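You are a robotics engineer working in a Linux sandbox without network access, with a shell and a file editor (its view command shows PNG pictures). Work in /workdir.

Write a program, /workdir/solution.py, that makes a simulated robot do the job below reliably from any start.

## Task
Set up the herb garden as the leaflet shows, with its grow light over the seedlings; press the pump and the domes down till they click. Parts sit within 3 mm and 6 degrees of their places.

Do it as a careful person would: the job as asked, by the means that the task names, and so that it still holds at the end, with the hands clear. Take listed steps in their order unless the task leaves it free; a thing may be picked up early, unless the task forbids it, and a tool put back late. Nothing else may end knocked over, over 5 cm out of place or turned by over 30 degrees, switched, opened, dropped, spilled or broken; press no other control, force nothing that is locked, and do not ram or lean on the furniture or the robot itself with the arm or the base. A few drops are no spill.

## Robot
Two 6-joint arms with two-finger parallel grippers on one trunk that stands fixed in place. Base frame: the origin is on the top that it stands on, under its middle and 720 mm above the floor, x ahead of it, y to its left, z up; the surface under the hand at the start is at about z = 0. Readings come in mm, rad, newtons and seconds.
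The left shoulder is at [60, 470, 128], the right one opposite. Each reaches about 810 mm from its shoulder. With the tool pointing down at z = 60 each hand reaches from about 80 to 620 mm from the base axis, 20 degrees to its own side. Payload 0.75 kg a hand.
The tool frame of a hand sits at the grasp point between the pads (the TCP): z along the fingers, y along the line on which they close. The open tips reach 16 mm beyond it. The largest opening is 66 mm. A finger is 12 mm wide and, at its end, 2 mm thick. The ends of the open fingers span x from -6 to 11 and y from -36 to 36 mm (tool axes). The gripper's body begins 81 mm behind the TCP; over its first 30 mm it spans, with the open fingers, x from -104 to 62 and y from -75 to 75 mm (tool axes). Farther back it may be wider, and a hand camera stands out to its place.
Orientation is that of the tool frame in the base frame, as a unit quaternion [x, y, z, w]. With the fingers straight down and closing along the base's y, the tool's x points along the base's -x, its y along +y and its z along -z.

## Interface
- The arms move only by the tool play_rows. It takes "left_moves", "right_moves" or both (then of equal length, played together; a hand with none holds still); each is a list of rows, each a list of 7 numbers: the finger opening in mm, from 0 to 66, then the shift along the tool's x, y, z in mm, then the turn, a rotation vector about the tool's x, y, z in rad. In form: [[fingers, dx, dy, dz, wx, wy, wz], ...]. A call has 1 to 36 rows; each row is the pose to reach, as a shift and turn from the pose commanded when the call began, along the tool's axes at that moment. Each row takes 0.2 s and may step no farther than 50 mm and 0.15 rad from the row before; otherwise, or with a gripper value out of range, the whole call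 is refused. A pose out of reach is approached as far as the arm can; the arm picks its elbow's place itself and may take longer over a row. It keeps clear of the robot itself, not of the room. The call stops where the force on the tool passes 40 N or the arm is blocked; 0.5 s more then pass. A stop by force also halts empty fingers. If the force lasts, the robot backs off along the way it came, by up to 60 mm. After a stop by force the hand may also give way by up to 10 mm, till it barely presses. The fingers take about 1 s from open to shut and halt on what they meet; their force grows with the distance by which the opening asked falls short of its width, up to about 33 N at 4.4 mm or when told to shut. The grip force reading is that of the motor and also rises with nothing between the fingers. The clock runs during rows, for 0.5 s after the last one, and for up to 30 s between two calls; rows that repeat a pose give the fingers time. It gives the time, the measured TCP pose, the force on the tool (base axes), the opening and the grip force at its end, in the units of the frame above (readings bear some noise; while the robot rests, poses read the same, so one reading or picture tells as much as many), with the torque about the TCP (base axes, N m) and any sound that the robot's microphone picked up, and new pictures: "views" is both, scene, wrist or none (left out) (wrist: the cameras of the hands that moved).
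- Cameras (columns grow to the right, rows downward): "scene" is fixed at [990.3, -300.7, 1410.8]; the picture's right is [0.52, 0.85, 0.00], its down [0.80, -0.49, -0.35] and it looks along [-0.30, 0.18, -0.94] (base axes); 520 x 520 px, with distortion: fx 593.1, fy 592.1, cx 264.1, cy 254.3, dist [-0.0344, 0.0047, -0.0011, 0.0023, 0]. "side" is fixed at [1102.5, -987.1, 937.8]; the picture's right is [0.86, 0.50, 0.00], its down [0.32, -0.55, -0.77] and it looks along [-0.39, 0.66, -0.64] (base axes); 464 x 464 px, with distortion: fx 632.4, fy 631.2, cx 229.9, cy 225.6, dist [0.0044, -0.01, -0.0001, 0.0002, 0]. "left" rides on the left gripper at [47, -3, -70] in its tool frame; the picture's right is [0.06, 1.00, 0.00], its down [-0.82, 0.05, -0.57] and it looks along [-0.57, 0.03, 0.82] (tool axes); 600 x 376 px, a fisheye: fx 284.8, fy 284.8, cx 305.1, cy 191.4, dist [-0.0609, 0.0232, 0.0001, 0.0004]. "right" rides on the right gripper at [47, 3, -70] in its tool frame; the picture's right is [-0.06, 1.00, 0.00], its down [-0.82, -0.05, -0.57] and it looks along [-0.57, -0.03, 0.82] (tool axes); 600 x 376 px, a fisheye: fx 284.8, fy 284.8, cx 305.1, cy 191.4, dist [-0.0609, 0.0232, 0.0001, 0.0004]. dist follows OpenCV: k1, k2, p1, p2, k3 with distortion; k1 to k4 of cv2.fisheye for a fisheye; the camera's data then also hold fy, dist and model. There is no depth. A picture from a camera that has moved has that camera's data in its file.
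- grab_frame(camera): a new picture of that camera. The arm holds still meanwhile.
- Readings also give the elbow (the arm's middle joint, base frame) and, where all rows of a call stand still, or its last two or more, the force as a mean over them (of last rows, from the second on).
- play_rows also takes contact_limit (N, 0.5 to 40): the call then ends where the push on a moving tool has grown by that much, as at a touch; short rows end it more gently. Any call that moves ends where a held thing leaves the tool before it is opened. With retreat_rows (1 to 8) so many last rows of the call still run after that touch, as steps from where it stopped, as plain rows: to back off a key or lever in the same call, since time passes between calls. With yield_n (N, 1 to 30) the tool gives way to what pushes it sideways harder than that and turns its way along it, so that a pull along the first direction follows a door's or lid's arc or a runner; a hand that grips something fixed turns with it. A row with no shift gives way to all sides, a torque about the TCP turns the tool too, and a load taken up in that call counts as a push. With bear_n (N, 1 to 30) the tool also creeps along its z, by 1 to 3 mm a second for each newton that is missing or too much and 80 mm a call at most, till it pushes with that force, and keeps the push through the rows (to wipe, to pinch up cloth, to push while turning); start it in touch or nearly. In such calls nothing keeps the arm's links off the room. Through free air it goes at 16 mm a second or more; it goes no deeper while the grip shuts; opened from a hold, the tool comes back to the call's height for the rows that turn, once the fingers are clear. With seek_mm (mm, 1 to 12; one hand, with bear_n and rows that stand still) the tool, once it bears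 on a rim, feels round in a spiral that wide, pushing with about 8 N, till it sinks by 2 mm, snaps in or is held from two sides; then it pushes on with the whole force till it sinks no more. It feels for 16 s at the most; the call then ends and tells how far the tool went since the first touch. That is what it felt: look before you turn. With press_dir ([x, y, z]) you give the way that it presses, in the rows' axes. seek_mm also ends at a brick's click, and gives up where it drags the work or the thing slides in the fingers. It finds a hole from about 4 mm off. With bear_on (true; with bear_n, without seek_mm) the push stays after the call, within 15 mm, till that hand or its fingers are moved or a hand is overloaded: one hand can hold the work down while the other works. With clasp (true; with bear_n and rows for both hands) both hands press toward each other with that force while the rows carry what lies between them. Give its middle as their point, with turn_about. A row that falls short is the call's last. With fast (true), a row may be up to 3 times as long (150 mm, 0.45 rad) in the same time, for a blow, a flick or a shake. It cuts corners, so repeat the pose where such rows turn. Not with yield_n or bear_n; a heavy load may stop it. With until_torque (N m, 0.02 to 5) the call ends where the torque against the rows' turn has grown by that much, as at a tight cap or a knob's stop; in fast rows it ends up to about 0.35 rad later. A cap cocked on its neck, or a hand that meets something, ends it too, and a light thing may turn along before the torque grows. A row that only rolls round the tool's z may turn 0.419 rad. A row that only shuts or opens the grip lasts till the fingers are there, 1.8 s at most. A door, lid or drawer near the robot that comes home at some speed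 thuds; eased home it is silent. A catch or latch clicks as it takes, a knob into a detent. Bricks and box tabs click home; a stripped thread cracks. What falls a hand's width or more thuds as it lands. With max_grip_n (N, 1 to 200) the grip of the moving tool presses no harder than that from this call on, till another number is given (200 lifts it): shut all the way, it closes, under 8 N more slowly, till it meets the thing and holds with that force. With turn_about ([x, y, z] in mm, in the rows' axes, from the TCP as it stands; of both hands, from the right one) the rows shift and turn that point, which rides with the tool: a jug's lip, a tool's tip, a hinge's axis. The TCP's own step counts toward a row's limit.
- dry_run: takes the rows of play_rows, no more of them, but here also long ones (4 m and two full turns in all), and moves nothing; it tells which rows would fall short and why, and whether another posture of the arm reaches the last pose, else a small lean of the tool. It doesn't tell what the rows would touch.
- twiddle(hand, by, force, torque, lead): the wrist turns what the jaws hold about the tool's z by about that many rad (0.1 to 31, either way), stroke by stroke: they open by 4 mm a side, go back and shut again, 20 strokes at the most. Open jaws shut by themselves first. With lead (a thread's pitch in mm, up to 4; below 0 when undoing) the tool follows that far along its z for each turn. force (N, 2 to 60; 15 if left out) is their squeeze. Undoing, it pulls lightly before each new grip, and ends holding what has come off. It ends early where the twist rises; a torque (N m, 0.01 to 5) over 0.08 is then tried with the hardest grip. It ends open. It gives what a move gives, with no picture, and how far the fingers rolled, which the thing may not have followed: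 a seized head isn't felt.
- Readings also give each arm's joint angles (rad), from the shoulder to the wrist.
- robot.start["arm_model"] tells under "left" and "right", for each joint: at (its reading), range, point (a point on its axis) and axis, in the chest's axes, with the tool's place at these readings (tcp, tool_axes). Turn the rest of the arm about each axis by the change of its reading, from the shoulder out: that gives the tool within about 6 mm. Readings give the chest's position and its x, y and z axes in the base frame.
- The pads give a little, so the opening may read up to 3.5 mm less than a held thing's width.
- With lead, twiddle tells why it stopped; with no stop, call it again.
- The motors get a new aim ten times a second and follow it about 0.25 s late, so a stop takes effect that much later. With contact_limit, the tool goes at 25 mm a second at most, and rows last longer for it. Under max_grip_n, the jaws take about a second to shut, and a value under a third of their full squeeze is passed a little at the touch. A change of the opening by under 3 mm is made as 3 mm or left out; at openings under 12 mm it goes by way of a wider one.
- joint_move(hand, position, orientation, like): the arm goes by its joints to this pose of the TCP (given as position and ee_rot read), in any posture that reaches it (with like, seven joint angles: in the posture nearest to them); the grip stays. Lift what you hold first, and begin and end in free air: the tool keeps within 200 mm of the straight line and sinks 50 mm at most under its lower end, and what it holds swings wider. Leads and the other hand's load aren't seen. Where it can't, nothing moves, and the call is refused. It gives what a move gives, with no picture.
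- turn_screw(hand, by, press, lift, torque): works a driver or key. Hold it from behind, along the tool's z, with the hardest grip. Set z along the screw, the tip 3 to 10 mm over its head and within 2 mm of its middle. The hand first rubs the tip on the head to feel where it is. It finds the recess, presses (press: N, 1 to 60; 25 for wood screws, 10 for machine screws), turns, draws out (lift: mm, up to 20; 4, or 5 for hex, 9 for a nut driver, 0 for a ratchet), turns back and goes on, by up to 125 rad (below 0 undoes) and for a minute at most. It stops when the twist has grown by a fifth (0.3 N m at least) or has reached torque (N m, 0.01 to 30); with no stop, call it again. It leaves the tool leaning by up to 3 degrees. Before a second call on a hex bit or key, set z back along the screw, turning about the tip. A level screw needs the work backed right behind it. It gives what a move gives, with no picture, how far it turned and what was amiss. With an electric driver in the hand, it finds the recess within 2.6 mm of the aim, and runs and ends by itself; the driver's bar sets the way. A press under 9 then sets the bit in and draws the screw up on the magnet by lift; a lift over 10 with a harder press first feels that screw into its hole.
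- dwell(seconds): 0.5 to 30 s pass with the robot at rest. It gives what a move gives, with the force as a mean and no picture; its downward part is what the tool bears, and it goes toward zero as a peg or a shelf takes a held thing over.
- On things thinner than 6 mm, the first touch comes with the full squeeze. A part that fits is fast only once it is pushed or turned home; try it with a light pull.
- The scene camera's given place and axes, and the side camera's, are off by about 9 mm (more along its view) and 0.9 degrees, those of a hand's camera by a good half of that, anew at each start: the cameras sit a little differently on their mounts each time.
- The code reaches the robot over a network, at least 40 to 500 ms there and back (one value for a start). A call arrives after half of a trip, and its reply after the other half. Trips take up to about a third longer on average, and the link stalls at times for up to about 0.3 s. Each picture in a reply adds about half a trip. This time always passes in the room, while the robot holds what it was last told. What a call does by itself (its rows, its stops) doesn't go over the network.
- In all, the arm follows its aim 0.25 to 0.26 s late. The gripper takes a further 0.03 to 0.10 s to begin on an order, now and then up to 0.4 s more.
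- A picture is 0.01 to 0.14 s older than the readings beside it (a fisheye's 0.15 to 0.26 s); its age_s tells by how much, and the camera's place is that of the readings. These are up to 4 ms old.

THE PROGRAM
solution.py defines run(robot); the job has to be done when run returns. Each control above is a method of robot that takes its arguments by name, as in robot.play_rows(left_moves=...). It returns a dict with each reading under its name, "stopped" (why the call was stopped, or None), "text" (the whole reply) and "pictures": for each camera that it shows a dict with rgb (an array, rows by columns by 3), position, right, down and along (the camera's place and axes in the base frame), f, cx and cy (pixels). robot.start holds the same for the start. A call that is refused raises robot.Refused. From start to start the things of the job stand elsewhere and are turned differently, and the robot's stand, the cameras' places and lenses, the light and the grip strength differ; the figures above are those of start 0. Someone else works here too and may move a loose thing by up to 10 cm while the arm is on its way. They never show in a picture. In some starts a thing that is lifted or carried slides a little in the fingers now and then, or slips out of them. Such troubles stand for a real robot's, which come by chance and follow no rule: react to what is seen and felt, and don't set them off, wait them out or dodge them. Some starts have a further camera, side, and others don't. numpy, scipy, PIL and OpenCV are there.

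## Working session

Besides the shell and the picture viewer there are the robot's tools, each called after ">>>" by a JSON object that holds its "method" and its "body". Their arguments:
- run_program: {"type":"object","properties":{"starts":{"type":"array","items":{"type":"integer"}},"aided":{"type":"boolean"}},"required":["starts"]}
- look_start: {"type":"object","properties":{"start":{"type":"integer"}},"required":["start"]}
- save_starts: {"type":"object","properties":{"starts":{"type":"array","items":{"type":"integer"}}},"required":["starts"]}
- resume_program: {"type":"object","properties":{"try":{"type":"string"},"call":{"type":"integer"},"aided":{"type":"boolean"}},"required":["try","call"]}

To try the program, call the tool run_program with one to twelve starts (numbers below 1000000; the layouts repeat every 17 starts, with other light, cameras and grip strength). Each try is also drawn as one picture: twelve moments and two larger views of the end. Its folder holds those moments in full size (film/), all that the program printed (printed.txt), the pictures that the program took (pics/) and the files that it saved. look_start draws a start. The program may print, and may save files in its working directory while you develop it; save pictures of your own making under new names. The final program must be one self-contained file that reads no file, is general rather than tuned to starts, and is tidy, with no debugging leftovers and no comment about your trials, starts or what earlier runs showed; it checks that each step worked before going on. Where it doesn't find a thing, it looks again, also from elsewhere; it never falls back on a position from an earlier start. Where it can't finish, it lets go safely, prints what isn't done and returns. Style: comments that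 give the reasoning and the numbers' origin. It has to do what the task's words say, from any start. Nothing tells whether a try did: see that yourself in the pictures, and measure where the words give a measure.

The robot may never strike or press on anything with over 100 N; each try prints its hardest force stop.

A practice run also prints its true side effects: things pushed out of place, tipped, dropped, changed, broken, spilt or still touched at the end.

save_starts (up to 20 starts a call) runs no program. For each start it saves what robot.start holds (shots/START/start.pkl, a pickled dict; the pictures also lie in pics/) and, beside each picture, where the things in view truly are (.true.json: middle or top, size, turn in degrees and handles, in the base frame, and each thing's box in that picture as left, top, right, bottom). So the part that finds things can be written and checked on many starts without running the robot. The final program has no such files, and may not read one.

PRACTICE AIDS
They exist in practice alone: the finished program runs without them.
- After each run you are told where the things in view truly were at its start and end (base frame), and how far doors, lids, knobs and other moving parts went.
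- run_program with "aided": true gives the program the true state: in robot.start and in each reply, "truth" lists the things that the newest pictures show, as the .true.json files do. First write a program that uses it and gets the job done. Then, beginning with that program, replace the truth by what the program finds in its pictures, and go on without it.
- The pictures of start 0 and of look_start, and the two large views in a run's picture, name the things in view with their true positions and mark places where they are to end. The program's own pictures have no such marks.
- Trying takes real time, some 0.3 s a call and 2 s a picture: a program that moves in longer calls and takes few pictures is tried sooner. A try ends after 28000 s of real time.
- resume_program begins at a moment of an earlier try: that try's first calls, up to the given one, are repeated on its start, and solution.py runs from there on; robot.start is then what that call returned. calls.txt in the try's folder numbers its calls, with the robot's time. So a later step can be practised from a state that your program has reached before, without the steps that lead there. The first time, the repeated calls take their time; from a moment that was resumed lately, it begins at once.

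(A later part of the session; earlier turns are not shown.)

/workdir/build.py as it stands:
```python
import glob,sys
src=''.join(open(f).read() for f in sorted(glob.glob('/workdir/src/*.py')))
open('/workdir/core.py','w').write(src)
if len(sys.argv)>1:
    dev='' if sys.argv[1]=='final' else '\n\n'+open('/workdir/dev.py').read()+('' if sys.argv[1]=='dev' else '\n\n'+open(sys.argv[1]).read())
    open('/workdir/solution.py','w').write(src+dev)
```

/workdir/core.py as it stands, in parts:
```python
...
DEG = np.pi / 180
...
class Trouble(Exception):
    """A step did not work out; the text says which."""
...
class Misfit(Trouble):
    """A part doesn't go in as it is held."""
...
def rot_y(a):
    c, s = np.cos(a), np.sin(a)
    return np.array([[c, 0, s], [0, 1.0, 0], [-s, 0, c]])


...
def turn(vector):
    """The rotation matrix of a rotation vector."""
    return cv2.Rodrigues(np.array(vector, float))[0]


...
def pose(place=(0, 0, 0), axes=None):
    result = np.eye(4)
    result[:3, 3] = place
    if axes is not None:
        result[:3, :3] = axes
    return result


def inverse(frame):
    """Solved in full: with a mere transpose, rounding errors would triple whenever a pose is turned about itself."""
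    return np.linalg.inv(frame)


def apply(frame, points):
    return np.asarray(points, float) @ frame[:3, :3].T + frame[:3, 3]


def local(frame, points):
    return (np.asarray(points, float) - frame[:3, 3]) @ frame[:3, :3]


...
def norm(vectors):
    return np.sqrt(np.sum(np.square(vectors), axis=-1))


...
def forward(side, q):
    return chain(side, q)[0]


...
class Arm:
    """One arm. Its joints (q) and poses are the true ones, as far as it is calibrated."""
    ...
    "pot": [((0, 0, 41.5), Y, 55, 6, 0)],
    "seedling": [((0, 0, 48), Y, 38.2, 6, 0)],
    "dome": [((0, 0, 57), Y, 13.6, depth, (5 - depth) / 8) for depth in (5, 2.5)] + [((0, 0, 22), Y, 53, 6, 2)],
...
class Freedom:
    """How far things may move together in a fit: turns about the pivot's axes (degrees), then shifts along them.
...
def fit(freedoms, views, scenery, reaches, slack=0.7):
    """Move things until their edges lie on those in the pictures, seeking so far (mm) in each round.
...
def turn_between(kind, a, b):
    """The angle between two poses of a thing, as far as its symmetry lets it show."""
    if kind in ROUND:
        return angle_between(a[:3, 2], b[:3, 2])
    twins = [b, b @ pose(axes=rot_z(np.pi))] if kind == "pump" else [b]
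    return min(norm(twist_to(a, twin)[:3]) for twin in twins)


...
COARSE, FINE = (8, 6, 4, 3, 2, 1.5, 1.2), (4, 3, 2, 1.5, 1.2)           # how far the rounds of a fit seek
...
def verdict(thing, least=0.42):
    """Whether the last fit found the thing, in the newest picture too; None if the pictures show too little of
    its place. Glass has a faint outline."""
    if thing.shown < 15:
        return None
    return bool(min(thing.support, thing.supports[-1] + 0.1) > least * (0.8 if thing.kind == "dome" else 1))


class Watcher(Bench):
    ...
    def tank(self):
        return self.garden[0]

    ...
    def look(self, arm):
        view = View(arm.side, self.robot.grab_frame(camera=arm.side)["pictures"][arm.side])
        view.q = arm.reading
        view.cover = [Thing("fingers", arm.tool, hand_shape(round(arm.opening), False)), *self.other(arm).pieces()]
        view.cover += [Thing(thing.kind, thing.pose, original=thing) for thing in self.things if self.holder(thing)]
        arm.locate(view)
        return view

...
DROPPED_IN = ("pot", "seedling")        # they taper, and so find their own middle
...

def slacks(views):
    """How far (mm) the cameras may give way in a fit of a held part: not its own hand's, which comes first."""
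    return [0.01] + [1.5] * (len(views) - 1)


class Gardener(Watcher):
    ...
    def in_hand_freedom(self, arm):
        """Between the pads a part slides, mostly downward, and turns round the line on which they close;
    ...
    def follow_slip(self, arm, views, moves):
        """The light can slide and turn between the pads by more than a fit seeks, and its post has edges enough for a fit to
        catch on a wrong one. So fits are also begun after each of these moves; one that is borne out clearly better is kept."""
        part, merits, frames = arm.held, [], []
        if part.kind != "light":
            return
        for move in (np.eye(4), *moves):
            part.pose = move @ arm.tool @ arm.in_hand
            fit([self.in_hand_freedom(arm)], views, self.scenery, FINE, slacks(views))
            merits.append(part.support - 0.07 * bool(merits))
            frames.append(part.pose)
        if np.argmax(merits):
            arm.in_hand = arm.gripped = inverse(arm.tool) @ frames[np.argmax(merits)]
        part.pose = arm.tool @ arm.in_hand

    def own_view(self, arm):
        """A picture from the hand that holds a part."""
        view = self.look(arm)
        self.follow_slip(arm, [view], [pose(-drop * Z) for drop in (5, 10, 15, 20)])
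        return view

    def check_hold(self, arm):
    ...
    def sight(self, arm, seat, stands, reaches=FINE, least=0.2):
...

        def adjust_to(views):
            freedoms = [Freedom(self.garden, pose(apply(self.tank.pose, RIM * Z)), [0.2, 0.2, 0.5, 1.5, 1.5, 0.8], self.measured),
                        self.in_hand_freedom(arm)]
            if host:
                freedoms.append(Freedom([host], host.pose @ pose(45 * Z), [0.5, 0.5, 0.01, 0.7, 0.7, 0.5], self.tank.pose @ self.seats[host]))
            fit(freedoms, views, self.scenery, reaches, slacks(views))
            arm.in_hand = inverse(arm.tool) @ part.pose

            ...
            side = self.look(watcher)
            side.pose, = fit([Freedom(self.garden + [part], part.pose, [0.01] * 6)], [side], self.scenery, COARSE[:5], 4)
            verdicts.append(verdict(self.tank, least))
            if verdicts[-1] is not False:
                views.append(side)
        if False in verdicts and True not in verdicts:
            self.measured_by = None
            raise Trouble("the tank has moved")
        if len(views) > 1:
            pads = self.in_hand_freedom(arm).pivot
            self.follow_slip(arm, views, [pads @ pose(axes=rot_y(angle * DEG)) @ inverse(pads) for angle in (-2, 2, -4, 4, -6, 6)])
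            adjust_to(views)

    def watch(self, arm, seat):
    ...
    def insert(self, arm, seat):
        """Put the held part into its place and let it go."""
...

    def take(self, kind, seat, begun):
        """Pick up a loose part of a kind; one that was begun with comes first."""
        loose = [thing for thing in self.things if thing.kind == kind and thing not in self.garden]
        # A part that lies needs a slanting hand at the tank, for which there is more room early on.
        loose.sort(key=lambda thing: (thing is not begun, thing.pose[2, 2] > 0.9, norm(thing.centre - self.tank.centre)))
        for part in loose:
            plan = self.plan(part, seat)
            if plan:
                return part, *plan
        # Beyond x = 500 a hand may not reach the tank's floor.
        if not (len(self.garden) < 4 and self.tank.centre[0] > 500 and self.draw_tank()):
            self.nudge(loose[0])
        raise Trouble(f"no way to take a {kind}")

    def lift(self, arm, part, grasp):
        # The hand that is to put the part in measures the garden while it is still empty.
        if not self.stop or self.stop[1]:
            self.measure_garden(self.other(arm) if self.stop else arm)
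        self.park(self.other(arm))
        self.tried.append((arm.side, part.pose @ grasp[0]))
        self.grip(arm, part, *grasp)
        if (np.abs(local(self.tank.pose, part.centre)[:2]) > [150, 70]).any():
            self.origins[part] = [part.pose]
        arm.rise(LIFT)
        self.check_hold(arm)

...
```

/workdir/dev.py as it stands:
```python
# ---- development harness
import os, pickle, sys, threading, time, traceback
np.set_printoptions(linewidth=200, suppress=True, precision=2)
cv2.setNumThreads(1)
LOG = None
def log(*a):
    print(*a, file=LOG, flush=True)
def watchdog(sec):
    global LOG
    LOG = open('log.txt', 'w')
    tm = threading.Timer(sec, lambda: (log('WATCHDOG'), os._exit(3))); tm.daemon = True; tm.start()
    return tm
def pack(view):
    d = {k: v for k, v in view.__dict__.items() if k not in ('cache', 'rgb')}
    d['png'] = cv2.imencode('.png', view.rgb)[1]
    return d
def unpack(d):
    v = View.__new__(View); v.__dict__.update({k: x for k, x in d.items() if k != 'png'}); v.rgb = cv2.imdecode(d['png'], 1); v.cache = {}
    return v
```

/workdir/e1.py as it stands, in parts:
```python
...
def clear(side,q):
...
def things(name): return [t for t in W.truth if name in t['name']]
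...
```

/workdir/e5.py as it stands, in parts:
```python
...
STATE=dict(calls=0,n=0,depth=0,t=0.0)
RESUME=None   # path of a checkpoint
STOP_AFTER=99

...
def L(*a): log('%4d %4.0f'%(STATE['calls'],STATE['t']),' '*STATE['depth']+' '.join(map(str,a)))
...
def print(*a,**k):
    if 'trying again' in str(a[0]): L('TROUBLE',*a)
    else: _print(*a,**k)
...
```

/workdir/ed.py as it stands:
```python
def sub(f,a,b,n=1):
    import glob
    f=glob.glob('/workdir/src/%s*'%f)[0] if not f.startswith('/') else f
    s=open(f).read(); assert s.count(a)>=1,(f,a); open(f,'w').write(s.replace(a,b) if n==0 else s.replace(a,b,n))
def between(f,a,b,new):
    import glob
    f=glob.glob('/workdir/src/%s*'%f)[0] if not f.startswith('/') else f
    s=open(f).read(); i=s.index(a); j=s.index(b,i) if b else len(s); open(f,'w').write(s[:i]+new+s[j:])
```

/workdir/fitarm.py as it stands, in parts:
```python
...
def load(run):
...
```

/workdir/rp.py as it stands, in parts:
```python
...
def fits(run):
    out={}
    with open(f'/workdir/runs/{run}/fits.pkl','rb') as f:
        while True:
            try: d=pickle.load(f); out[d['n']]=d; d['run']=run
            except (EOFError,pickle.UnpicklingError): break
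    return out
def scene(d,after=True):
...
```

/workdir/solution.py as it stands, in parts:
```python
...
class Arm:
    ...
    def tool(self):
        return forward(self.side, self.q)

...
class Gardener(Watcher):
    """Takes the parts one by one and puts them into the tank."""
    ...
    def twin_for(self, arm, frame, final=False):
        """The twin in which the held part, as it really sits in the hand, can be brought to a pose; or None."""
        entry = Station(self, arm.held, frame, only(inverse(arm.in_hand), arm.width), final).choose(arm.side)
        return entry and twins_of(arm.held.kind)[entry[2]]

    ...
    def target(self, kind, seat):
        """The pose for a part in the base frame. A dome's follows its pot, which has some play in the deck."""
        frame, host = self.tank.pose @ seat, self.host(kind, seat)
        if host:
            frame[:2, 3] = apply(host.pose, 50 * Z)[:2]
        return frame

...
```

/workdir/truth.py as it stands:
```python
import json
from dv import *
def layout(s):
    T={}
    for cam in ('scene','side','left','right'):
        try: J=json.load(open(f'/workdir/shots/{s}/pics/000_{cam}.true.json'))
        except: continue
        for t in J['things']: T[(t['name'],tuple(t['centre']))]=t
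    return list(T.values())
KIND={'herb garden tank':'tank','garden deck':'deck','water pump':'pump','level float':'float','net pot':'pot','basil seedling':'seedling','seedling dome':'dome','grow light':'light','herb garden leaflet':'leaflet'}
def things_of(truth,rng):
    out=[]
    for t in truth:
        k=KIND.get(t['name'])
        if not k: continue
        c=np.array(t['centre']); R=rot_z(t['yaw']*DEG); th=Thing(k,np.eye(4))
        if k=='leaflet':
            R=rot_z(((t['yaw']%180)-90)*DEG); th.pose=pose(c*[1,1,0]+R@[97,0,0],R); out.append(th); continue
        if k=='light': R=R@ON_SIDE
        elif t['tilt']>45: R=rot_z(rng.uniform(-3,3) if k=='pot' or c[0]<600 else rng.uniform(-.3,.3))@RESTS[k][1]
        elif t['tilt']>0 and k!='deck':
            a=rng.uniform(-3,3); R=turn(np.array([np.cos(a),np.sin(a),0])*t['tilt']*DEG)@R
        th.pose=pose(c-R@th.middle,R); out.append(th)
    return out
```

```bash
cd /workdir && cp -r src src_028 && cat ed.py && cat > /tmp/e.py <<'E'
import sys; sys.path.insert(0,'/workdir')
from ed import *
sub('90','''        part, merits, frames = arm.held, [], []
        if part.kind != "light":
            return
''','''        part, merits, frames = arm.held, [], []
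''')
sub('90','''    def own_view(self, arm):
        """A picture from the hand that holds a part."""
        view = self.look(arm)
        self.follow_slip(arm, [view], [pose(-drop * Z) for drop in (5, 10, 15, 20)])
        return view
''','''    def follow_swing(self, arm, view):
        """A lightly held part can swing round between the pads, further than a fit seeks. The picture then bears out a quarter
        of its outline instead of three quarters; so fits are begun at other angles, and one that is clearly better is kept."""
        part, freedom, swung = arm.held, self.in_hand_freedom(arm), None
        fit([freedom], [view], self.scenery, COARSE[1:], 0.01)
        least = max(part.support + 0.15, 0.5)
        for angle in range(-75, 76, 15) if part.support < 0.6 else ():
            part.pose = swing(freedom.pivot, angle) @ arm.tool @ arm.in_hand
            fit([Freedom([part], freedom.pivot, [6, 8, 6, 2, 1, 3])], [view], self.scenery, COARSE, 0.01)
            if part.support > least:
                least, swung = part.support, part.pose
        part.pose = arm.tool @ arm.in_hand
        if swung is not None:
            before, part.pose = part.pose, swung
            arm.in_hand = arm.gripped = inverse(arm.tool) @ swung
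            if turn_between(part.kind, before, swung) > 10 * DEG:       # the hand's poses have to be planned anew
                raise Trouble(f"the {part.kind} has swung round in the fingers")

    def own_view(self, arm):
        """A picture from the hand that holds a part."""
        view = self.look(arm)
        if arm.held.kind == "light":
            self.follow_slip(arm, [view], [pose(-drop * Z) for drop in (5, 10, 15, 20)])
        elif arm.held.kind in DROPPED_IN:
            self.follow_swing(arm, view)
        return view
''')
sub('90','''        if len(views) > 1:
            pads = self.in_hand_freedom(arm).pivot
            self.follow_slip(arm, views, [pads @ pose(axes=rot_y(angle * DEG)) @ inverse(pads) for angle in (-2, 2, -4, 4, -6, 6)])
            adjust_to(views)
''','''        if len(views) > 1:
            if part.kind == "light":
                self.follow_slip(arm, views, [swing(self.in_hand_freedom(arm).pivot, angle) for angle in (-2, 2, -4, 4, -6, 6)])
            adjust_to(views)
''')
sub('90','''        adjust_to(views)
        verdicts = [verdict(self.tank, least)]
''','''        adjust_to(views)
        if part.kind in DROPPED_IN and verdict(part, 0.35) is False:
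            raise Misfit(f"the {part.kind} sits otherwise in the fingers than it should")
        verdicts = [verdict(self.tank, least)]
''')
sub('90','''def slacks(views):''','''def swing(pads, angle):
    """The move of a part that turns by so many degrees round the line on which the pads close."""
    return pads @ pose(axes=rot_y(angle * DEG)) @ inverse(pads)


def slacks(views):''')
sub('90','''    def take(self, kind, seat, begun):
        """Pick up a loose part of a kind; one that was begun with comes first."""
        loose = [thing for thing in self.things if thing.kind == kind and thing not in self.garden]
''','''    def at_tank(self, part):
        """Whether a part lies in the tank, on it or against it."""
        return (np.abs(local(self.tank.pose, part.centre)[:2]) < [150, 70]).all()

    def take(self, kind, seat, begun):
        """Choose a loose part of a kind and a way to take it; one that was begun with comes first."""
        loose = [thing for thing in self.things if thing.kind == kind and thing not in self.garden]
        loose = [thing for thing in loose if self.at_tank(thing)] or loose      # it would be in the others' way
''')
sub('90','''        if (np.abs(local(self.tank.pose, part.centre)[:2]) > [150, 70]).any():
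''','''        if not self.at_tank(part):
''')
sub('55','''    "seedling": [((0, 0, 48), Y, 38.2, 6, 0)],''','''    "seedling": [((0, 0, 48), Y, 38.2, 6, 0), ((0, 0, 30), Y, 35.3, 6, 3)],''')
E
python3 /tmp/e.py && python3 build.py && cat > /tmp/s5.py <<'E'
from rp import *
import time
S=pickle.load(open('/tmp/S.pkl','rb')); rng=np.random.default_rng(1)
class FakeArm:
    def holds(s): return True
class FG(Gardener):
    def __init__(s,sc): s.sc=sc
    scenery=property(lambda s:s.sc)
def trial(d,kind,turn3):
    V,SC,FR=scene(d,True); fr=[f for f in FR if len(f.things)==1 and f.things[0].kind==kind and abs(f.spread[4]-0.5)<1e-9][0]
    part=fr.things[0]; true=part.pose; a=FakeArm(); a.held=part; a.tool=V[0].cover[0].pose
    part.pose=fr.pivot@pose(axes=turn(np.array(turn3)*DEG))@inverse(fr.pivot)@true
    a.in_hand=a.gripped=inverse(a.tool)@part.pose; G=FG(SC); raised_=False
    try: G.follow_swing(a,V[0])
    except Trouble: raised_=True
    fit([G.in_hand_freedom(a)],V,SC,COARSE[1:],0.01)
    return raised_,turn_between(kind,true,part.pose)/DEG,norm(true[:3,3]-part.pose[:3,3]),part.support,verdict(part,0.35)
cache={}
def get(r,n):
    if r not in cache: cache.clear(); cache[r]=fits(r)
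    return cache[r][n]
for kind in ('seedling','pot'):
    low=sorted([x for x in S[kind] if x[0]<0.66],key=lambda x:x[2]); print(kind,'untouched, low support:',len(low))
    for s,_,r,n in low:
        res=trial(get(r,n),kind,[0,0,0])
        if res[0] or res[1]>4 or res[4] is False: print('  ',r,n,s,np.round(res[:4],2),res[4])
    some=sorted([S[kind][i] for i in rng.choice(len(S[kind]),60,replace=False)],key=lambda x:x[2]); out=[]; t0=time.time()
    for s,_,r,n in some:
        ang=rng.choice([-1,1])*rng.uniform(8,55); res=trial(get(r,n),kind,[rng.normal(0,4),ang,rng.normal(0,4)]); out.append((ang,*res[:4],res[4] is False))
    out=np.array(out,float); print(kind,'perturbed: err<5:',(out[:,2]<5).mean().round(2),'err<10',(out[:,2]<10).mean().round(2),'%.2fs each'%((time.time()-t0)/60))
    print(out[out[:,2]>6].round(2))
E
time ./py /tmp/s5.py
```

```text
def sub(f,a,b,n=1):
    import glob
    f=glob.glob('/workdir/src/%s*'%f)[0] if not f.startswith('/') else f
    s=open(f).read(); assert s.count(a)>=1,(f,a); open(f,'w').write(s.replace(a,b) if n==0 else s.replace(a,b,n))
def between(f,a,b,new):
    import glob
    f=glob.glob('/workdir/src/%s*'%f)[0] if not f.startswith('/') else f
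    s=open(f).read(); i=s.index(a); j=s.index(b,i) if b else len(s); open(f,'w').write(s[:i]+new+s[j:])
seedling untouched, low support: 3
seedling perturbed: err<5: 0.82 err<10 0.93 0.19s each
[[-20.88   0.     6.2    7.44   0.7    0.  ]
 [ 30.66   0.    29.49  25.01   0.61   0.  ]
 [ 10.95   0.    11.18   9.49   0.78   0.  ]
 [-19.43   0.    12.1    8.03   0.74   0.  ]
 [ 37.39   1.    10.72   9.81   0.81   0.  ]
 [  8.79   0.     9.75   7.46   0.74   0.  ]
 [ -9.06   0.     6.57   5.09   0.68   0.  ]
 [ -9.01   0.     6.68   5.37   0.61   0.  ]]
pot untouched, low support: 16
   017_start1011 82 0.21 [ 1.   27.55 26.38  0.85] True
   017_start1011 83 0.21 [ 1.   26.11 24.54  0.86] True
pot perturbed: err<5: 0.65 err<10 0.73 0.21s each
[[-13.96   0.    10.89   8.05   0.8    0.  ]
 [ 16.36   0.     9.49   7.54   0.76   0.  ]
 [ 31.22   0.    27.85  18.87   0.84   0.  ]
 [-33.43   0.    22.83  16.03   0.6    0.  ]
 [ 50.9    0.    51.21  35.04   0.66   0.  ]
 [-16.2    0.    13.68   9.87   0.83   0.  ]
 [ 28.65   1.     7.48   5.24   0.88   0.  ]
 [-17.58   1.    27.37  26.18   0.86   0.  ]
 [ 52.52   1.     6.04   4.72   0.7    0.  ]
 [-42.14   0.    37.16  25.51   0.79   0.  ]
 [ 22.49   0.    17.99  12.33   0.82   0.  ]
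 [ 33.07   0.    25.98  17.81   0.77   0.  ]
 [ 34.03   0.    30.44  20.84   0.86   0.  ]
 [-15.63   0.    15.98  13.16   0.62   0.  ]
 [ 49.91   0.    43.69  29.04   0.71   0.  ]
 [-21.57   0.     7.62   4.26   0.7    0.  ]
 [ 49.48   0.    50.21  34.63   0.64   0.  ]
 [-12.1    0.     9.38   7.7    0.63   0.  ]
 [ 23.48   0.    23.75  16.4    0.69   0.  ]
 [-23.34   0.    29.32  20.18   0.78   0.  ]
 [-54.64   0.    50.7   34.27   0.79   0.  ]]
real	0m27.869s
user	0m27.165s
sys	0m0.466s
```

```bash
cd /workdir && cat > /tmp/e.py <<'E'
import sys; sys.path.insert(0,'/workdir')
from ed import *
between('90','    def follow_swing(','    def own_view(','''    def follow_swing(self, arm, views):
        """A lightly held part can swing round between the pads, further than a fit seeks. Pictures then bear out a quarter of
        its outline instead of three quarters; so fits are begun at other angles, and one that is clearly better is kept."""
        part, freedom, before = arm.held, self.in_hand_freedom(arm), arm.tool @ arm.in_hand
        fit([freedom], views, self.scenery, COARSE[1:], slacks(views))
        least, best = max(part.support + 0.15, 0.5), before
        for angle in range(-75, 76, 15) if part.support < 0.75 else ():
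            part.pose = swing(freedom.pivot, angle) @ before
            fit([Freedom([part], freedom.pivot, [6, 8, 6, 2, 1, 3])], views, self.scenery, COARSE, slacks(views))
            if part.support > least:
                least, best = part.support, part.pose
                arm.in_hand = arm.gripped = inverse(arm.tool) @ best
        part.pose = best
        if turn_between(part.kind, before, best) > 10 * DEG:        # the hand's poses have to be planned anew
            raise Trouble(f"the {part.kind} has swung round in the fingers")

''')
sub('90','self.follow_swing(arm, view)','self.follow_swing(arm, [view])')
sub('90','''for angle in (-2, 2, -4, 4, -6, 6)])
''','''for angle in (-2, 2, -4, 4, -6, 6)])
            elif part.kind in DROPPED_IN:
                self.follow_swing(arm, views)
''')
E
python3 /tmp/e.py && python3 build.py && cat > /tmp/s6.py <<'E'
from rp import *
import time,collections
rng=np.random.default_rng(1)
class FakeArm:
    def holds(s): return True
class FG(Gardener):
    def __init__(s,sc): s.sc=sc
    scenery=property(lambda s:s.sc)
def trial(d,kind,turn3,after):
    V,SC,FR=scene(d,after); fr=[f for f in FR if len(f.things)==1 and f.things[0].kind==kind and abs(f.spread[4]-0.5)<1e-9][0]
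    part=fr.things[0]; true=part.pose; a=FakeArm(); a.held=part; a.tool=V[0].cover[0].pose
    part.pose=fr.pivot@pose(axes=turn(np.array(turn3)*DEG))@inverse(fr.pivot)@true
    a.in_hand=a.gripped=g=inverse(a.tool)@part.pose; G=FG(SC); raised_=False
    try: G.follow_swing(a,V)
    except Trouble: raised_=True
    changed=a.gripped is not g
    fit([G.in_hand_freedom(a)],V,SC,COARSE[1:],slacks(V))
    return raised_+changed,turn_between(kind,true,part.pose)/DEG,norm(true[:3,3]-part.pose[:3,3]),part.support,verdict(part,0.35)
runs=[r for r in sorted(os.path.basename(r) for r in glob.glob('/workdir/runs/0[12]*') if int(os.path.basename(r)[:3]) in (17,18,21,22,23,26)) if os.path.exists(f'/workdir/runs/{r}/fits.pkl')]
out=collections.defaultdict(list); N=0
for r in runs[int(sys.argv[1])::2]:
    for n,d in fits(r).items():
        for ids,piv,sp in d['freedoms']:
            if len(ids)==1 and abs(sp[4]-0.5)<1e-9 and abs(sp[5]-3)<1e-9 and d['things'][ids[0]][0] in DROPPED_IN:
                kind=d['things'][ids[0]][0]; res=trial(d,kind,[0,0,0],False); N+=1
                if res[0] or res[4] is False: print('  untouched',r,n,kind,len(d['views']),np.round(res[:4],2),res[4],flush=True)
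                if len(d['views'])>1 and rng.random()<0.3:
                    ang=rng.choice([-1,1])*rng.uniform(8,55); res=trial(d,kind,[rng.normal(0,4),ang,rng.normal(0,4)],True); out[kind].append((ang,*res[:4],res[4] is False))
print(N)
for kind,o in out.items():
    o=np.array(o,float); print(kind,len(o),'perturbed: err<5:',(o[:,2]<5).mean().round(2),'err<10',(o[:,2]<10).mean().round(2)); print(o[o[:,2]>6].round(2))
E
(./py /tmp/s6.py 0 > /tmp/o0.txt 2>&1 &  ./py /tmp/s6.py 1 > /tmp/o1.txt 2>&1; wait); cat /tmp/o0.txt /tmp/o1.txt
```

```text
  untouched 021_start1017 92 pot 2 [1.   1.77 1.36 0.77] True
604
pot 39 perturbed: err<5: 0.97 err<10 1.0
[]
seedling 29 perturbed: err<5: 0.97 err<10 1.0
[[9.81 0.   7.74 6.79 0.76 0.  ]]
  untouched 017_start1011 82 pot 1 [ 2.   27.98 28.69  0.86] True
  untouched 017_start1011 83 pot 1 [ 2.   27.67 26.37  0.86] True
  untouched 017_start1011 99 pot 1 [1.   7.91 6.27 0.9 ] True
628
pot 36 perturbed: err<5: 0.97 err<10 0.97
[[15.73  0.   10.42  7.78  0.75  0.  ]]
seedling 32 perturbed: err<5: 0.88 err<10 0.97
[[-13.32   0.    11.37  10.34   0.78   0.  ]]
```

```bash
cd /workdir; grep -n "follow_slip\|own_view\|def fit\|fit *=" mock.py; timeout 500 python3 mock.py 16 5 2>&1 | tail -12; sed "s#^RESUME=None.*#RESUME='/workdir/runs/026_start2022/cp7.pkl'#; s/^STOP_AFTER=99/STOP_AFTER=9/" e5.py > e9.py; cat >> e9.py <<'E'
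_insert9=Gardener.insert; _fs9=Gardener.follow_swing; _verdict9=verdict
DONE9=set()
def insert9(G,arm,seat):
    k=STATE['step']
    if k not in DONE9:
        DONE9.add(k); pads=G.in_hand_freedom(arm).pivot
        for angle in {7:(38,-38),8:(-35,35),9:(-38,38)}[k]:
            old=arm.in_hand; arm.in_hand=inverse(arm.tool)@swing(pads,angle)@arm.tool@arm.in_hand
            if G.twin_for(arm,G.target('seedling',seat),final=True) is not None: break
            arm.in_hand=old
        arm.gripped=arm.in_hand; STATE['blind']=k!=8; L('FORCED swing',angle,'blind',STATE['blind'])
    try: _insert9(G,arm,seat)
    finally: STATE['blind']=False
Gardener.insert=insert9
Gardener.follow_swing=lambda G,arm,views: None if STATE.get('blind') else _fs9(G,arm,views)
def verdict(thing,least=0.42): return True if STATE.get('blind') and thing.kind=='seedling' else _verdict9(thing,least)
E
python3 build.py e9.py; sed -n 603,607p runs/026_start2022/calls.txt
```

```text
8:def fit(freedoms,views,scenery,reaches,slack=0.7):
18:exec(open('e5.py').read().split('_fit=fit')[0])
16 done in 14 calls 538 pics 177 t 867 cpu 19
5 done in 14 calls 629 pics 201 t 978 cpu 23
603 1159.3 s grab_frame
604 1163.6 s play_rows
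605 1163.9 s grab_frame
606 1168.7 s play_rows
607 1170.7 s play_rows
```

>>> {"method": "resume_program", "body": {"try": "026_start2022", "call": 605, "aided": false}}

```text
start 2022: the program ran to its end; ended at 1601 s after 207 calls; force stops 0; side effects: none; picture: runs/029_start2022/film.png
truly, at the start (base frame, mm): herb garden tank middle [501.0, 31.0, 43.0], turned -98.0 degrees; level float middle [605.0, -235.0, 61.0], turned 86.0 degrees; garden deck middle [419.0, -273.0, 26.0], turned 86.0 degrees; net pot middle [529.0, -202.0, 36.0], turned 151.0 degrees; basil seedling middle [620.0, 418.0, 38.0], turned -114.0 degrees; net pot middle [530.0, -280.0, 36.0], turned 86.0 degrees; basil seedling middle [649.0, 492.0, 19.0], turned -64.0 degrees; net pot middle [618.0, -309.0, 36.0], turned 178.0 degrees; basil seedling middle [629.0, 263.0, 38.0], turned -156.0 degrees; grow light middle [445.0, 384.0, 17.0], turned 83.0 degrees; water pump middle [617.0, -384.0, 24.0], turned 75.0 degrees; seedling dome middle [445.0, 336.0, 39.0], turned 83.0 degrees; seedling dome middle [410.0, 415.0, 39.0], turned 83.0 degrees; seedling dome middle [463.0, 483.0, 39.0], turned 83.0 degrees; herb garden leaflet middle [161.0, -22.0, 133.0], turned 90.0 degrees; seedling board middle [456.0, 383.0, 4.0], turned 83.0 degrees
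truly, at the end (base frame, mm): herb garden tank middle [501.0, 29.0, 43.0], turned -97.0 degrees; level float middle [454.0, -83.0, 59.0], turned 139.0 degrees; garden deck middle [500.0, 14.0, 87.0], turned -97.0 degrees; net pot middle [508.0, 81.0, 68.0], turned 103.0 degrees; basil seedling middle [508.0, 82.0, 82.0], turned -86.0 degrees; net pot middle [500.0, 13.0, 68.0], turned -150.0 degrees; basil seedling middle [490.0, -52.0, 82.0], turned 154.0 degrees; net pot middle [490.0, -53.0, 68.0], turned -161.0 degrees; basil seedling middle [501.0, 14.0, 82.0], turned 165.0 degrees; grow light middle [445.0, 384.0, 17.0], turned 83.0 degrees; water pump middle [499.0, 15.0, 22.0], turned 83.0 degrees; seedling dome middle [445.0, 336.0, 39.0], turned 83.0 degrees; seedling dome middle [410.0, 415.0, 39.0], turned 83.0 degrees; seedling dome middle [463.0, 483.0, 39.0], turned 83.0 degrees; herb garden leaflet middle [161.0, -22.0, 133.0], turned 90.0 degrees; deck board middle [494.0, -278.0, 8.0], turned 86.0 degrees
END Trouble('dev stop')
['seed 1333', 'seed 78', 'seed 189']
```

```bash
cd /workdir && grep -v "fit#" runs/029_start2022/log.txt | cut -c1-170
```

```text
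 605    0 ######## step 7 seedling cpu 1
 605    0 =plan [L [[-10.    0.   50.5] 38.20] [[334.2   6.7  12.9] None]]
 605    0 lift L seedling[646.8 487.9  20.3] [[-10.    0.   50.5] 38.20]
 621 1199  =grip opening 36.4 lean 9 camup -0.2 at [ 0.  0. 48.]
 623 1201 set_down L [334.2   6.7  12.9]
 624 1204    REPLY stopped in row 7 (left hand): the held thing left the tool; the commanded pose is now the measured one ['stopped in row 7 (left hand): the held thing l
 624 1204  !! set_down Stopped('stopped in row 7 (left hand): the held thing left the tool; the commanded pose is now the measured one')
 624 1204 TROUBLE stopped in row 7 (left hand): the held thing left the tool; the commanded pose is now the measured one; trying again
 624 1204 recover seedling[649.4 409.9 136.3] [68.  0. 43.] False
 626 1207  find_again seedling[649.8 409.9 134.9]
 634 1224   search seedling None
 634 1224   search seedling None
 643 1250   search seedling [479. 547.  19.] 0.76 up 0.18
 643 1250 =plan [L [[-8.8  0.  53.3] 38.20] None]
 643 1250 lift L seedling[478.9 546.6  19.2] [[-8.8  0.  53.3] 38.20]
 659 1286  =grip opening 36.4 lean 35 camup -0.6 at [ 0.  0. 48.]
 661 1288 FORCED swing -38 blind True
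 661 1288 insert L [68.  0. 43.]
 664 1302  =watch 1
 666 1302  =sight off [ 1.5  3.5 90.6] tilt [-0.6 -1.6 -0. ] w 36.4 slip [ 1.8 -0.7 -0.2]
 669 1305  =sight off [-1.7  1.3 73.7] tilt [-0.9  1.8  0.2] w 36.4 slip [-0.1 -0.   0.5]
 676 1316  =lower False [ 0.2  0.3 15.4]
 684 1333 FINAL seedling [-1.2 -0.7]
 684 1333 =sits True off [-0.6  0.6  0.9] tilt [-0.5 -0.6 -0. ] 
 684 1333 ######## step 8 seedling cpu 9
 684 1333 =plan [L [[-2.7  0.7 57.9] 38.20] None]
 684 1333 lift L seedling[627.4 258.8  37.5] [[-2.7  0.7 57.9] 38.20]
 695 1357  =grip opening 36.8 lean 30 camup -0.5 at [-0.  0. 48.]
 697 1359 FORCED swing 35 blind False
 697 1359 insert L [ 0.  0. 43.]
 699 1368  =watch 1
 700 1368   !! sight Trouble('the seedling has swung round in the fingers')
 700 1368  !! insert Trouble('the seedling has swung round in the fingers')
 700 1368 TROUBLE the seedling has swung round in the fingers; trying again
 700 1368 recover seedling[503.9  13.9 175.9] [ 0.  0. 43.] False
 701 1370 insert L [ 0.  0. 43.]
 703 1376  =watch 1
 705 1376  =sight off [-0.1 -0.8 81.3] tilt [ 0.2  0.2 -0.1] w 36.8 slip [-0.2  0.2  0.4]
 708 1380  =sight off [ 0.3  0.3 60.5] tilt [0.8 1.2 0.2] w 36.8 slip [-0.5  0.7  0.2]
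 717 1395  =lower True [ 0.1 -1.7 -1.8]
 725 1411 FINAL seedling [-0.9  0.9]
 725 1411 =sits True off [0.3 1.  1.2] tilt [-0.4  0.  -0. ] 
 725 1411 ######## step 9 seedling cpu 12
 725 1411 =plan [L [[-1.5  0.4 58.2] 38.20] None]
 725 1411 lift L seedling[618.6 414.3  37.9] [[-1.5  0.4 58.2] 38.20]
 737 1440  =grip opening 36.4 lean 22 camup -0.4 at [ 0.  0. 48.]
 739 1442 FORCED swing -38 blind True
 739 1442 insert L [-68.   0.  43.]
 741 1452  =watch 1
 743 1452  =sight off [ 0.2 -2.4 87.4] tilt [-0.  -0.1 -0. ] w 36.4 slip [ 0.3 -0.5 -1.6]
 746 1455  =sight off [-1.4 -0.6 59. ] tilt [-0.1 -0.5  0.2] w 36.4 slip [ 0.4 -0.5 -0.9]
 751 1466  =lower False [-1.   0.6  4.8]
 764 1498 find_again seedling[505.7  80.9  81.2]
 772 1519  search seedling None
 772 1519  search seedling [495.  88. 112.] 0.88 up 0.24
 772 1519 TROUBLE the seedling doesn't sit in its place; trying again
 772 1519 recover seedling[495.3  88.5 112.2] [-68.   0.  43.] False
 772 1519 =plan [L [[-7.8  2.1 54.4] 38.20] None]
 772 1519 lift L seedling[495.3  88.5 112.2] [[-7.8  2.1 54.4] 38.20]
 787 1555  =grip opening 36.8 lean 40 camup -0.6 at [-0.  0. 48.]
 789 1556 insert L [-68.   0.  43.]
 791 1567  =watch 1
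 793 1567  =sight off [-2.   1.7 93.8] tilt [-0.4  0.6  0.4] w 36.8 slip [-0.  -0.1  0.2]
 796 1570  =sight off [-1.5 -1.3 65.8] tilt [-0.2  0.  -0.1] w 36.8 slip [-0.   0.1 -0.3]
 804 1585  =lower True [-1.1  0.  -1.8]
 812 1600 FINAL seedling [-0.4 -0.1]
 812 1600 =sits True off [0.2 0.4 0.5] tilt [ 0.1 -0.1  0. ] 
Traceback (most recent call last):
  File "solution.py", line 2656, in run
    G.work(); G.withdraw(); print('DONE',G.undone())
    ~~~~~~^^
  File "solution.py", line 2471, in work
    self.install(kind, pose(x * X + LEVEL[kind] * Z))
    ~~~~~~~~~~~~^^^^^^^^^^^^^^^^^^^^^^^^^^^^^^^^^^^^^
  File "solution.py", line 2623, in install
    if k>STOP_AFTER: raise Trouble('dev stop')
                     ^^^^^^^^^^^^^^^^^^^^^^^^^
<run_path>.Trouble: dev stop

 812 1600 cpu 20.58494469
```

```bash
cd /workdir; cat mock.py
```

```text
# logic test: kinematic arms, perfect vision
import sys,io
from truth import layout,KIND
src=open('core.py').read(); exec(src); exec(open('dev.py').read())
import inspect as _i, truth as _t
exec(_i.getsource(_t.things_of))
rng=np.random.default_rng(1)
def fit(freedoms,views,scenery,reaches,slack=0.7):
    for f in freedoms:
        for t in f.things: t.support=1; t.shown=99; t.supports=[1]*len(views)
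    g=freedoms[-1]
    if len(g.things)==1 and g.things[0].kind in LEVEL and not hasattr(g.things[0],'noised'+str(g.spread[4])):
        t=g.things[0]; setattr(t,'noised'+str(g.spread[4]),1); t.pose=g.pivot@twisted(np.eye(4),rng.normal(size=6)*np.minimum(g.spread,[.02]*3+[1]*3)*.7)@inverse(g.pivot)@t.pose
    return [v.pose for v in views]
presence=lambda *a:1
set_way_round=lambda *a:False
_lookv=View
exec(open('e5.py').read().split('_fit=fit')[0])
exec('def off'+open('e5.py').read().split('def off')[1].split('_install=')[0])
class R0:
    class Refused(Exception): pass
    def grab_frame(s,camera): STATE['calls']+=1; s.pics+=1; return s.start
def send(self,commands,**o):
    STATE['calls']+=1; assert np.isfinite(commands).all()
    last=forward(self.side,self.command); n=0
    for c in commands: g=forward(self.side,c); n+=len(line(last,g,48,.144)); last=g
    STATE['t']+=n*.2+.5
    self.command=commands[-1]; q=self.command+sag(self.command+sag(self.command))
    if self.held and self.held.kind!='tank':
        F=forward(self.side,q)@self.in_hand; loc=local(G.tank.pose,F[:3,3]); ins=abs(loc[0])<150 and abs(loc[1])<50
        d=LEVEL[self.held.kind]-F[2,3] if ins else -apply(F,self.held.shape.corners)[:,2].min()
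        if d>0 and STATE.get('low'): q=joints_for(self.side,shifted(forward(self.side,q),d*Z))
    self.reading=q; self.opening=self.asked if self.asked>0 else self.width-1
    if self.held: self.held.pose=self.tool@self.in_hand
Arm.send=send
_lower=Arm.lower
def lower(s,*a):
    STATE['low']=1; r=_lower(s,*a); STATE['low']=0; return r
Arm.lower=lower
_st=Arm.straight
def st(s,g,step=12,free=True):
    STATE['low']=not free; _st(s,g,step,free); STATE['low']=0
Arm.straight=st
def push(s,q,p,f): s.clicks+=f[2]<-12
Arm.push=push
_inst=Gardener.install
def install(s,k,seat): L('########',k); _inst(s,k,seat)
Gardener.install=install
View.n=0
for s in map(int,sys.argv[1:]):
    LOG=open(f'/tmp/mock{s}.txt','w'); STATE.update(calls=0,t=0,depth=0)
    rob=R0(); rob.pics=0; rob.start=pickle.load(open(f'shots/{s}/start.pkl','rb')); G=Gardener(rob); t0=time.process_time()
    def survey():
        G.things=things_of(layout(s),np.random.default_rng(s)); G.garden=[t for t in G.things if t.kind=='tank']; G.first_place=G.tank.centre
        if os.environ.get('TANK'): G.tank.pose=shifted(G.tank.pose,np.r_[np.array(eval(os.environ['TANK']))-G.tank.centre[:2],0])
        G.things.append(block('chair',(275,-1100,-50),(362,min(-520,min(t.corners[:,1].min() for t in G.things))+8,165)))
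        for a in G.arms.values(): a.reading=round_trip_posture(a.side,5,330,270,0,10,0); a.command=a.reading-sag(a.reading)
    G.survey=survey
    try: G.work(); r='done'
    except Exception as e: r=repr(e); log(traceback.format_exc())
    print(s,r,'in',len(G.garden),'calls',STATE['calls'],'pics',rob.pics,'t %.0f cpu %.0f'%(STATE['t'],time.process_time()-t0),flush=True)
```

```bash
cd /workdir && python3 - <<'E'
s=open('mock.py').read()
s=s.replace("View.n=0\n","""View.n=0
H=[]
_fol=Arm.follow
def fol(A,path,free=True):
    if A.held and len(path)>3:
        c=np.array([apply(forward(A.side,q)@A.in_hand,A.held.middle) for q in path])
        if norm(c[-1]-c[0])>100: H.append((s,A.held.kind,c[0,2],c[:,2].max(),c[-1,2],c[:,2].mean(),c[:,0].max(),norm(np.diff(c,axis=0)).sum()/norm(c[-1]-c[0])))
    _fol(A,path,free)
Arm.follow=fol
""")
s+="""
pickle.dump(H,open('/tmp/H%s.pkl'%sys.argv[1],'wb'))
"""
open('/tmp/mockh.py','w').write(s)
E
(timeout 560 ./py /tmp/mockh.py 0 1 2 3 4 5 6 7 8 > /tmp/o0.txt 2>&1 & timeout 560 ./py /tmp/mockh.py 9 10 11 12 13 14 15 16 > /tmp/o1.txt 2>&1; wait); cat /tmp/o0.txt /tmp/o1.txt; cat > /tmp/h.py <<'E'
import pickle,numpy as np
H=pickle.load(open('/tmp/H0.pkl','rb'))+pickle.load(open('/tmp/H9.pkl','rb'))
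for k in ('float','pump','pot','seedling','dome'):
    a=np.array([h[2:] for h in H if h[1]==k]); print(k,len(a),'max z pct',np.percentile(a[:,1],[0,25,50,75,90,100]).round(),'over ends',np.percentile(a[:,1]-np.maximum(a[:,0],a[:,2]),[50,75,90,100]).round(),'mean',a[:,3].mean().round(),'xmax',np.percentile(a[:,4],[50,90,100]).round())
print([(h[0],round(h[3]),round(h[4])) for h in H if h[1]=='dome'])
E
python3 /tmp/h.py
```

```text
0 done in 14 calls 529 pics 179 t 828 cpu 20
1 done in 14 calls 594 pics 191 t 960 cpu 22
2 done in 14 calls 596 pics 191 t 930 cpu 23
3 done in 14 calls 647 pics 201 t 1070 cpu 37
4 done in 14 calls 635 pics 200 t 1037 cpu 26
5 done in 14 calls 633 pics 201 t 986 cpu 22
6 done in 14 calls 661 pics 206 t 1055 cpu 27
7 done in 14 calls 664 pics 206 t 1076 cpu 31
8 done in 14 calls 666 pics 206 t 1118 cpu 42
9 done in 14 calls 585 pics 193 t 928 cpu 23
10 done in 14 calls 632 pics 201 t 980 cpu 23
11 done in 14 calls 597 pics 191 t 954 cpu 20
12 done in 14 calls 601 pics 193 t 987 cpu 20
13 done in 14 calls 630 pics 201 t 957 cpu 22
14 done in 14 calls 627 pics 200 t 982 cpu 23
15 done in 14 calls 527 pics 179 t 839 cpu 17
16 done in 14 calls 546 pics 177 t 907 cpu 23
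float 29 max z pct [177. 178. 179. 183. 213. 286.] over ends [ 60.  63.  68. 182.] mean 152.0 xmax [573. 605. 643.]
pump 30 max z pct [ 77. 142. 143. 172. 214. 351.] over ends [ 30.  66. 147. 209.] mean 123.0 xmax [514. 618. 631.]
pot 59 max z pct [150. 154. 184. 185. 214. 300.] over ends [ 30.  60. 100. 172.] mean 132.0 xmax [547. 624. 661.]
seedling 58 max z pct [145. 194. 201. 201. 224. 264.] over ends [ 30.  52.  74. 139.] mean 146.0 xmax [609. 655. 662.]
dome 51 max z pct [176. 191. 194. 221. 225. 251.] over ends [30. 45. 60. 61.] mean 156.0 xmax [516. 613. 636.]
[(0, 224, 164), (0, 251, 191), (0, 191, 191), (1, 194, 164), (1, 221, 191), (1, 191, 191), (2, 224, 164), (2, 221, 191), (2, 221, 191), (3, 194, 164), (3, 221, 191), (3, 191, 191), (4, 194, 164), (4, 221, 191), (4, 191, 191), (5, 224, 164), (5, 191, 191), (5, 191, 191), (6, 208, 164), (6, 251, 191), (6, 191, 191), (7, 194, 164), (7, 191, 191), (7, 191, 191), (8, 176, 164), (8, 221, 191), (8, 191, 191), (9, 209, 164), (9, 251, 191), (9, 191, 191), (10, 224, 164), (10, 191, 191), (10, 191, 191), (11, 210, 164), (11, 191, 191), (11, 191, 191), (12, 207, 164), (12, 191, 191), (12, 191, 191), (13, 225, 164), (13, 251, 191), (13, 191, 191), (14, 225, 164), (14, 221, 191), (14, 191, 191), (15, 207, 164), (15, 251, 191), (15, 191, 191), (16, 224, 164), (16, 221, 191), (16, 191, 191)]
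```

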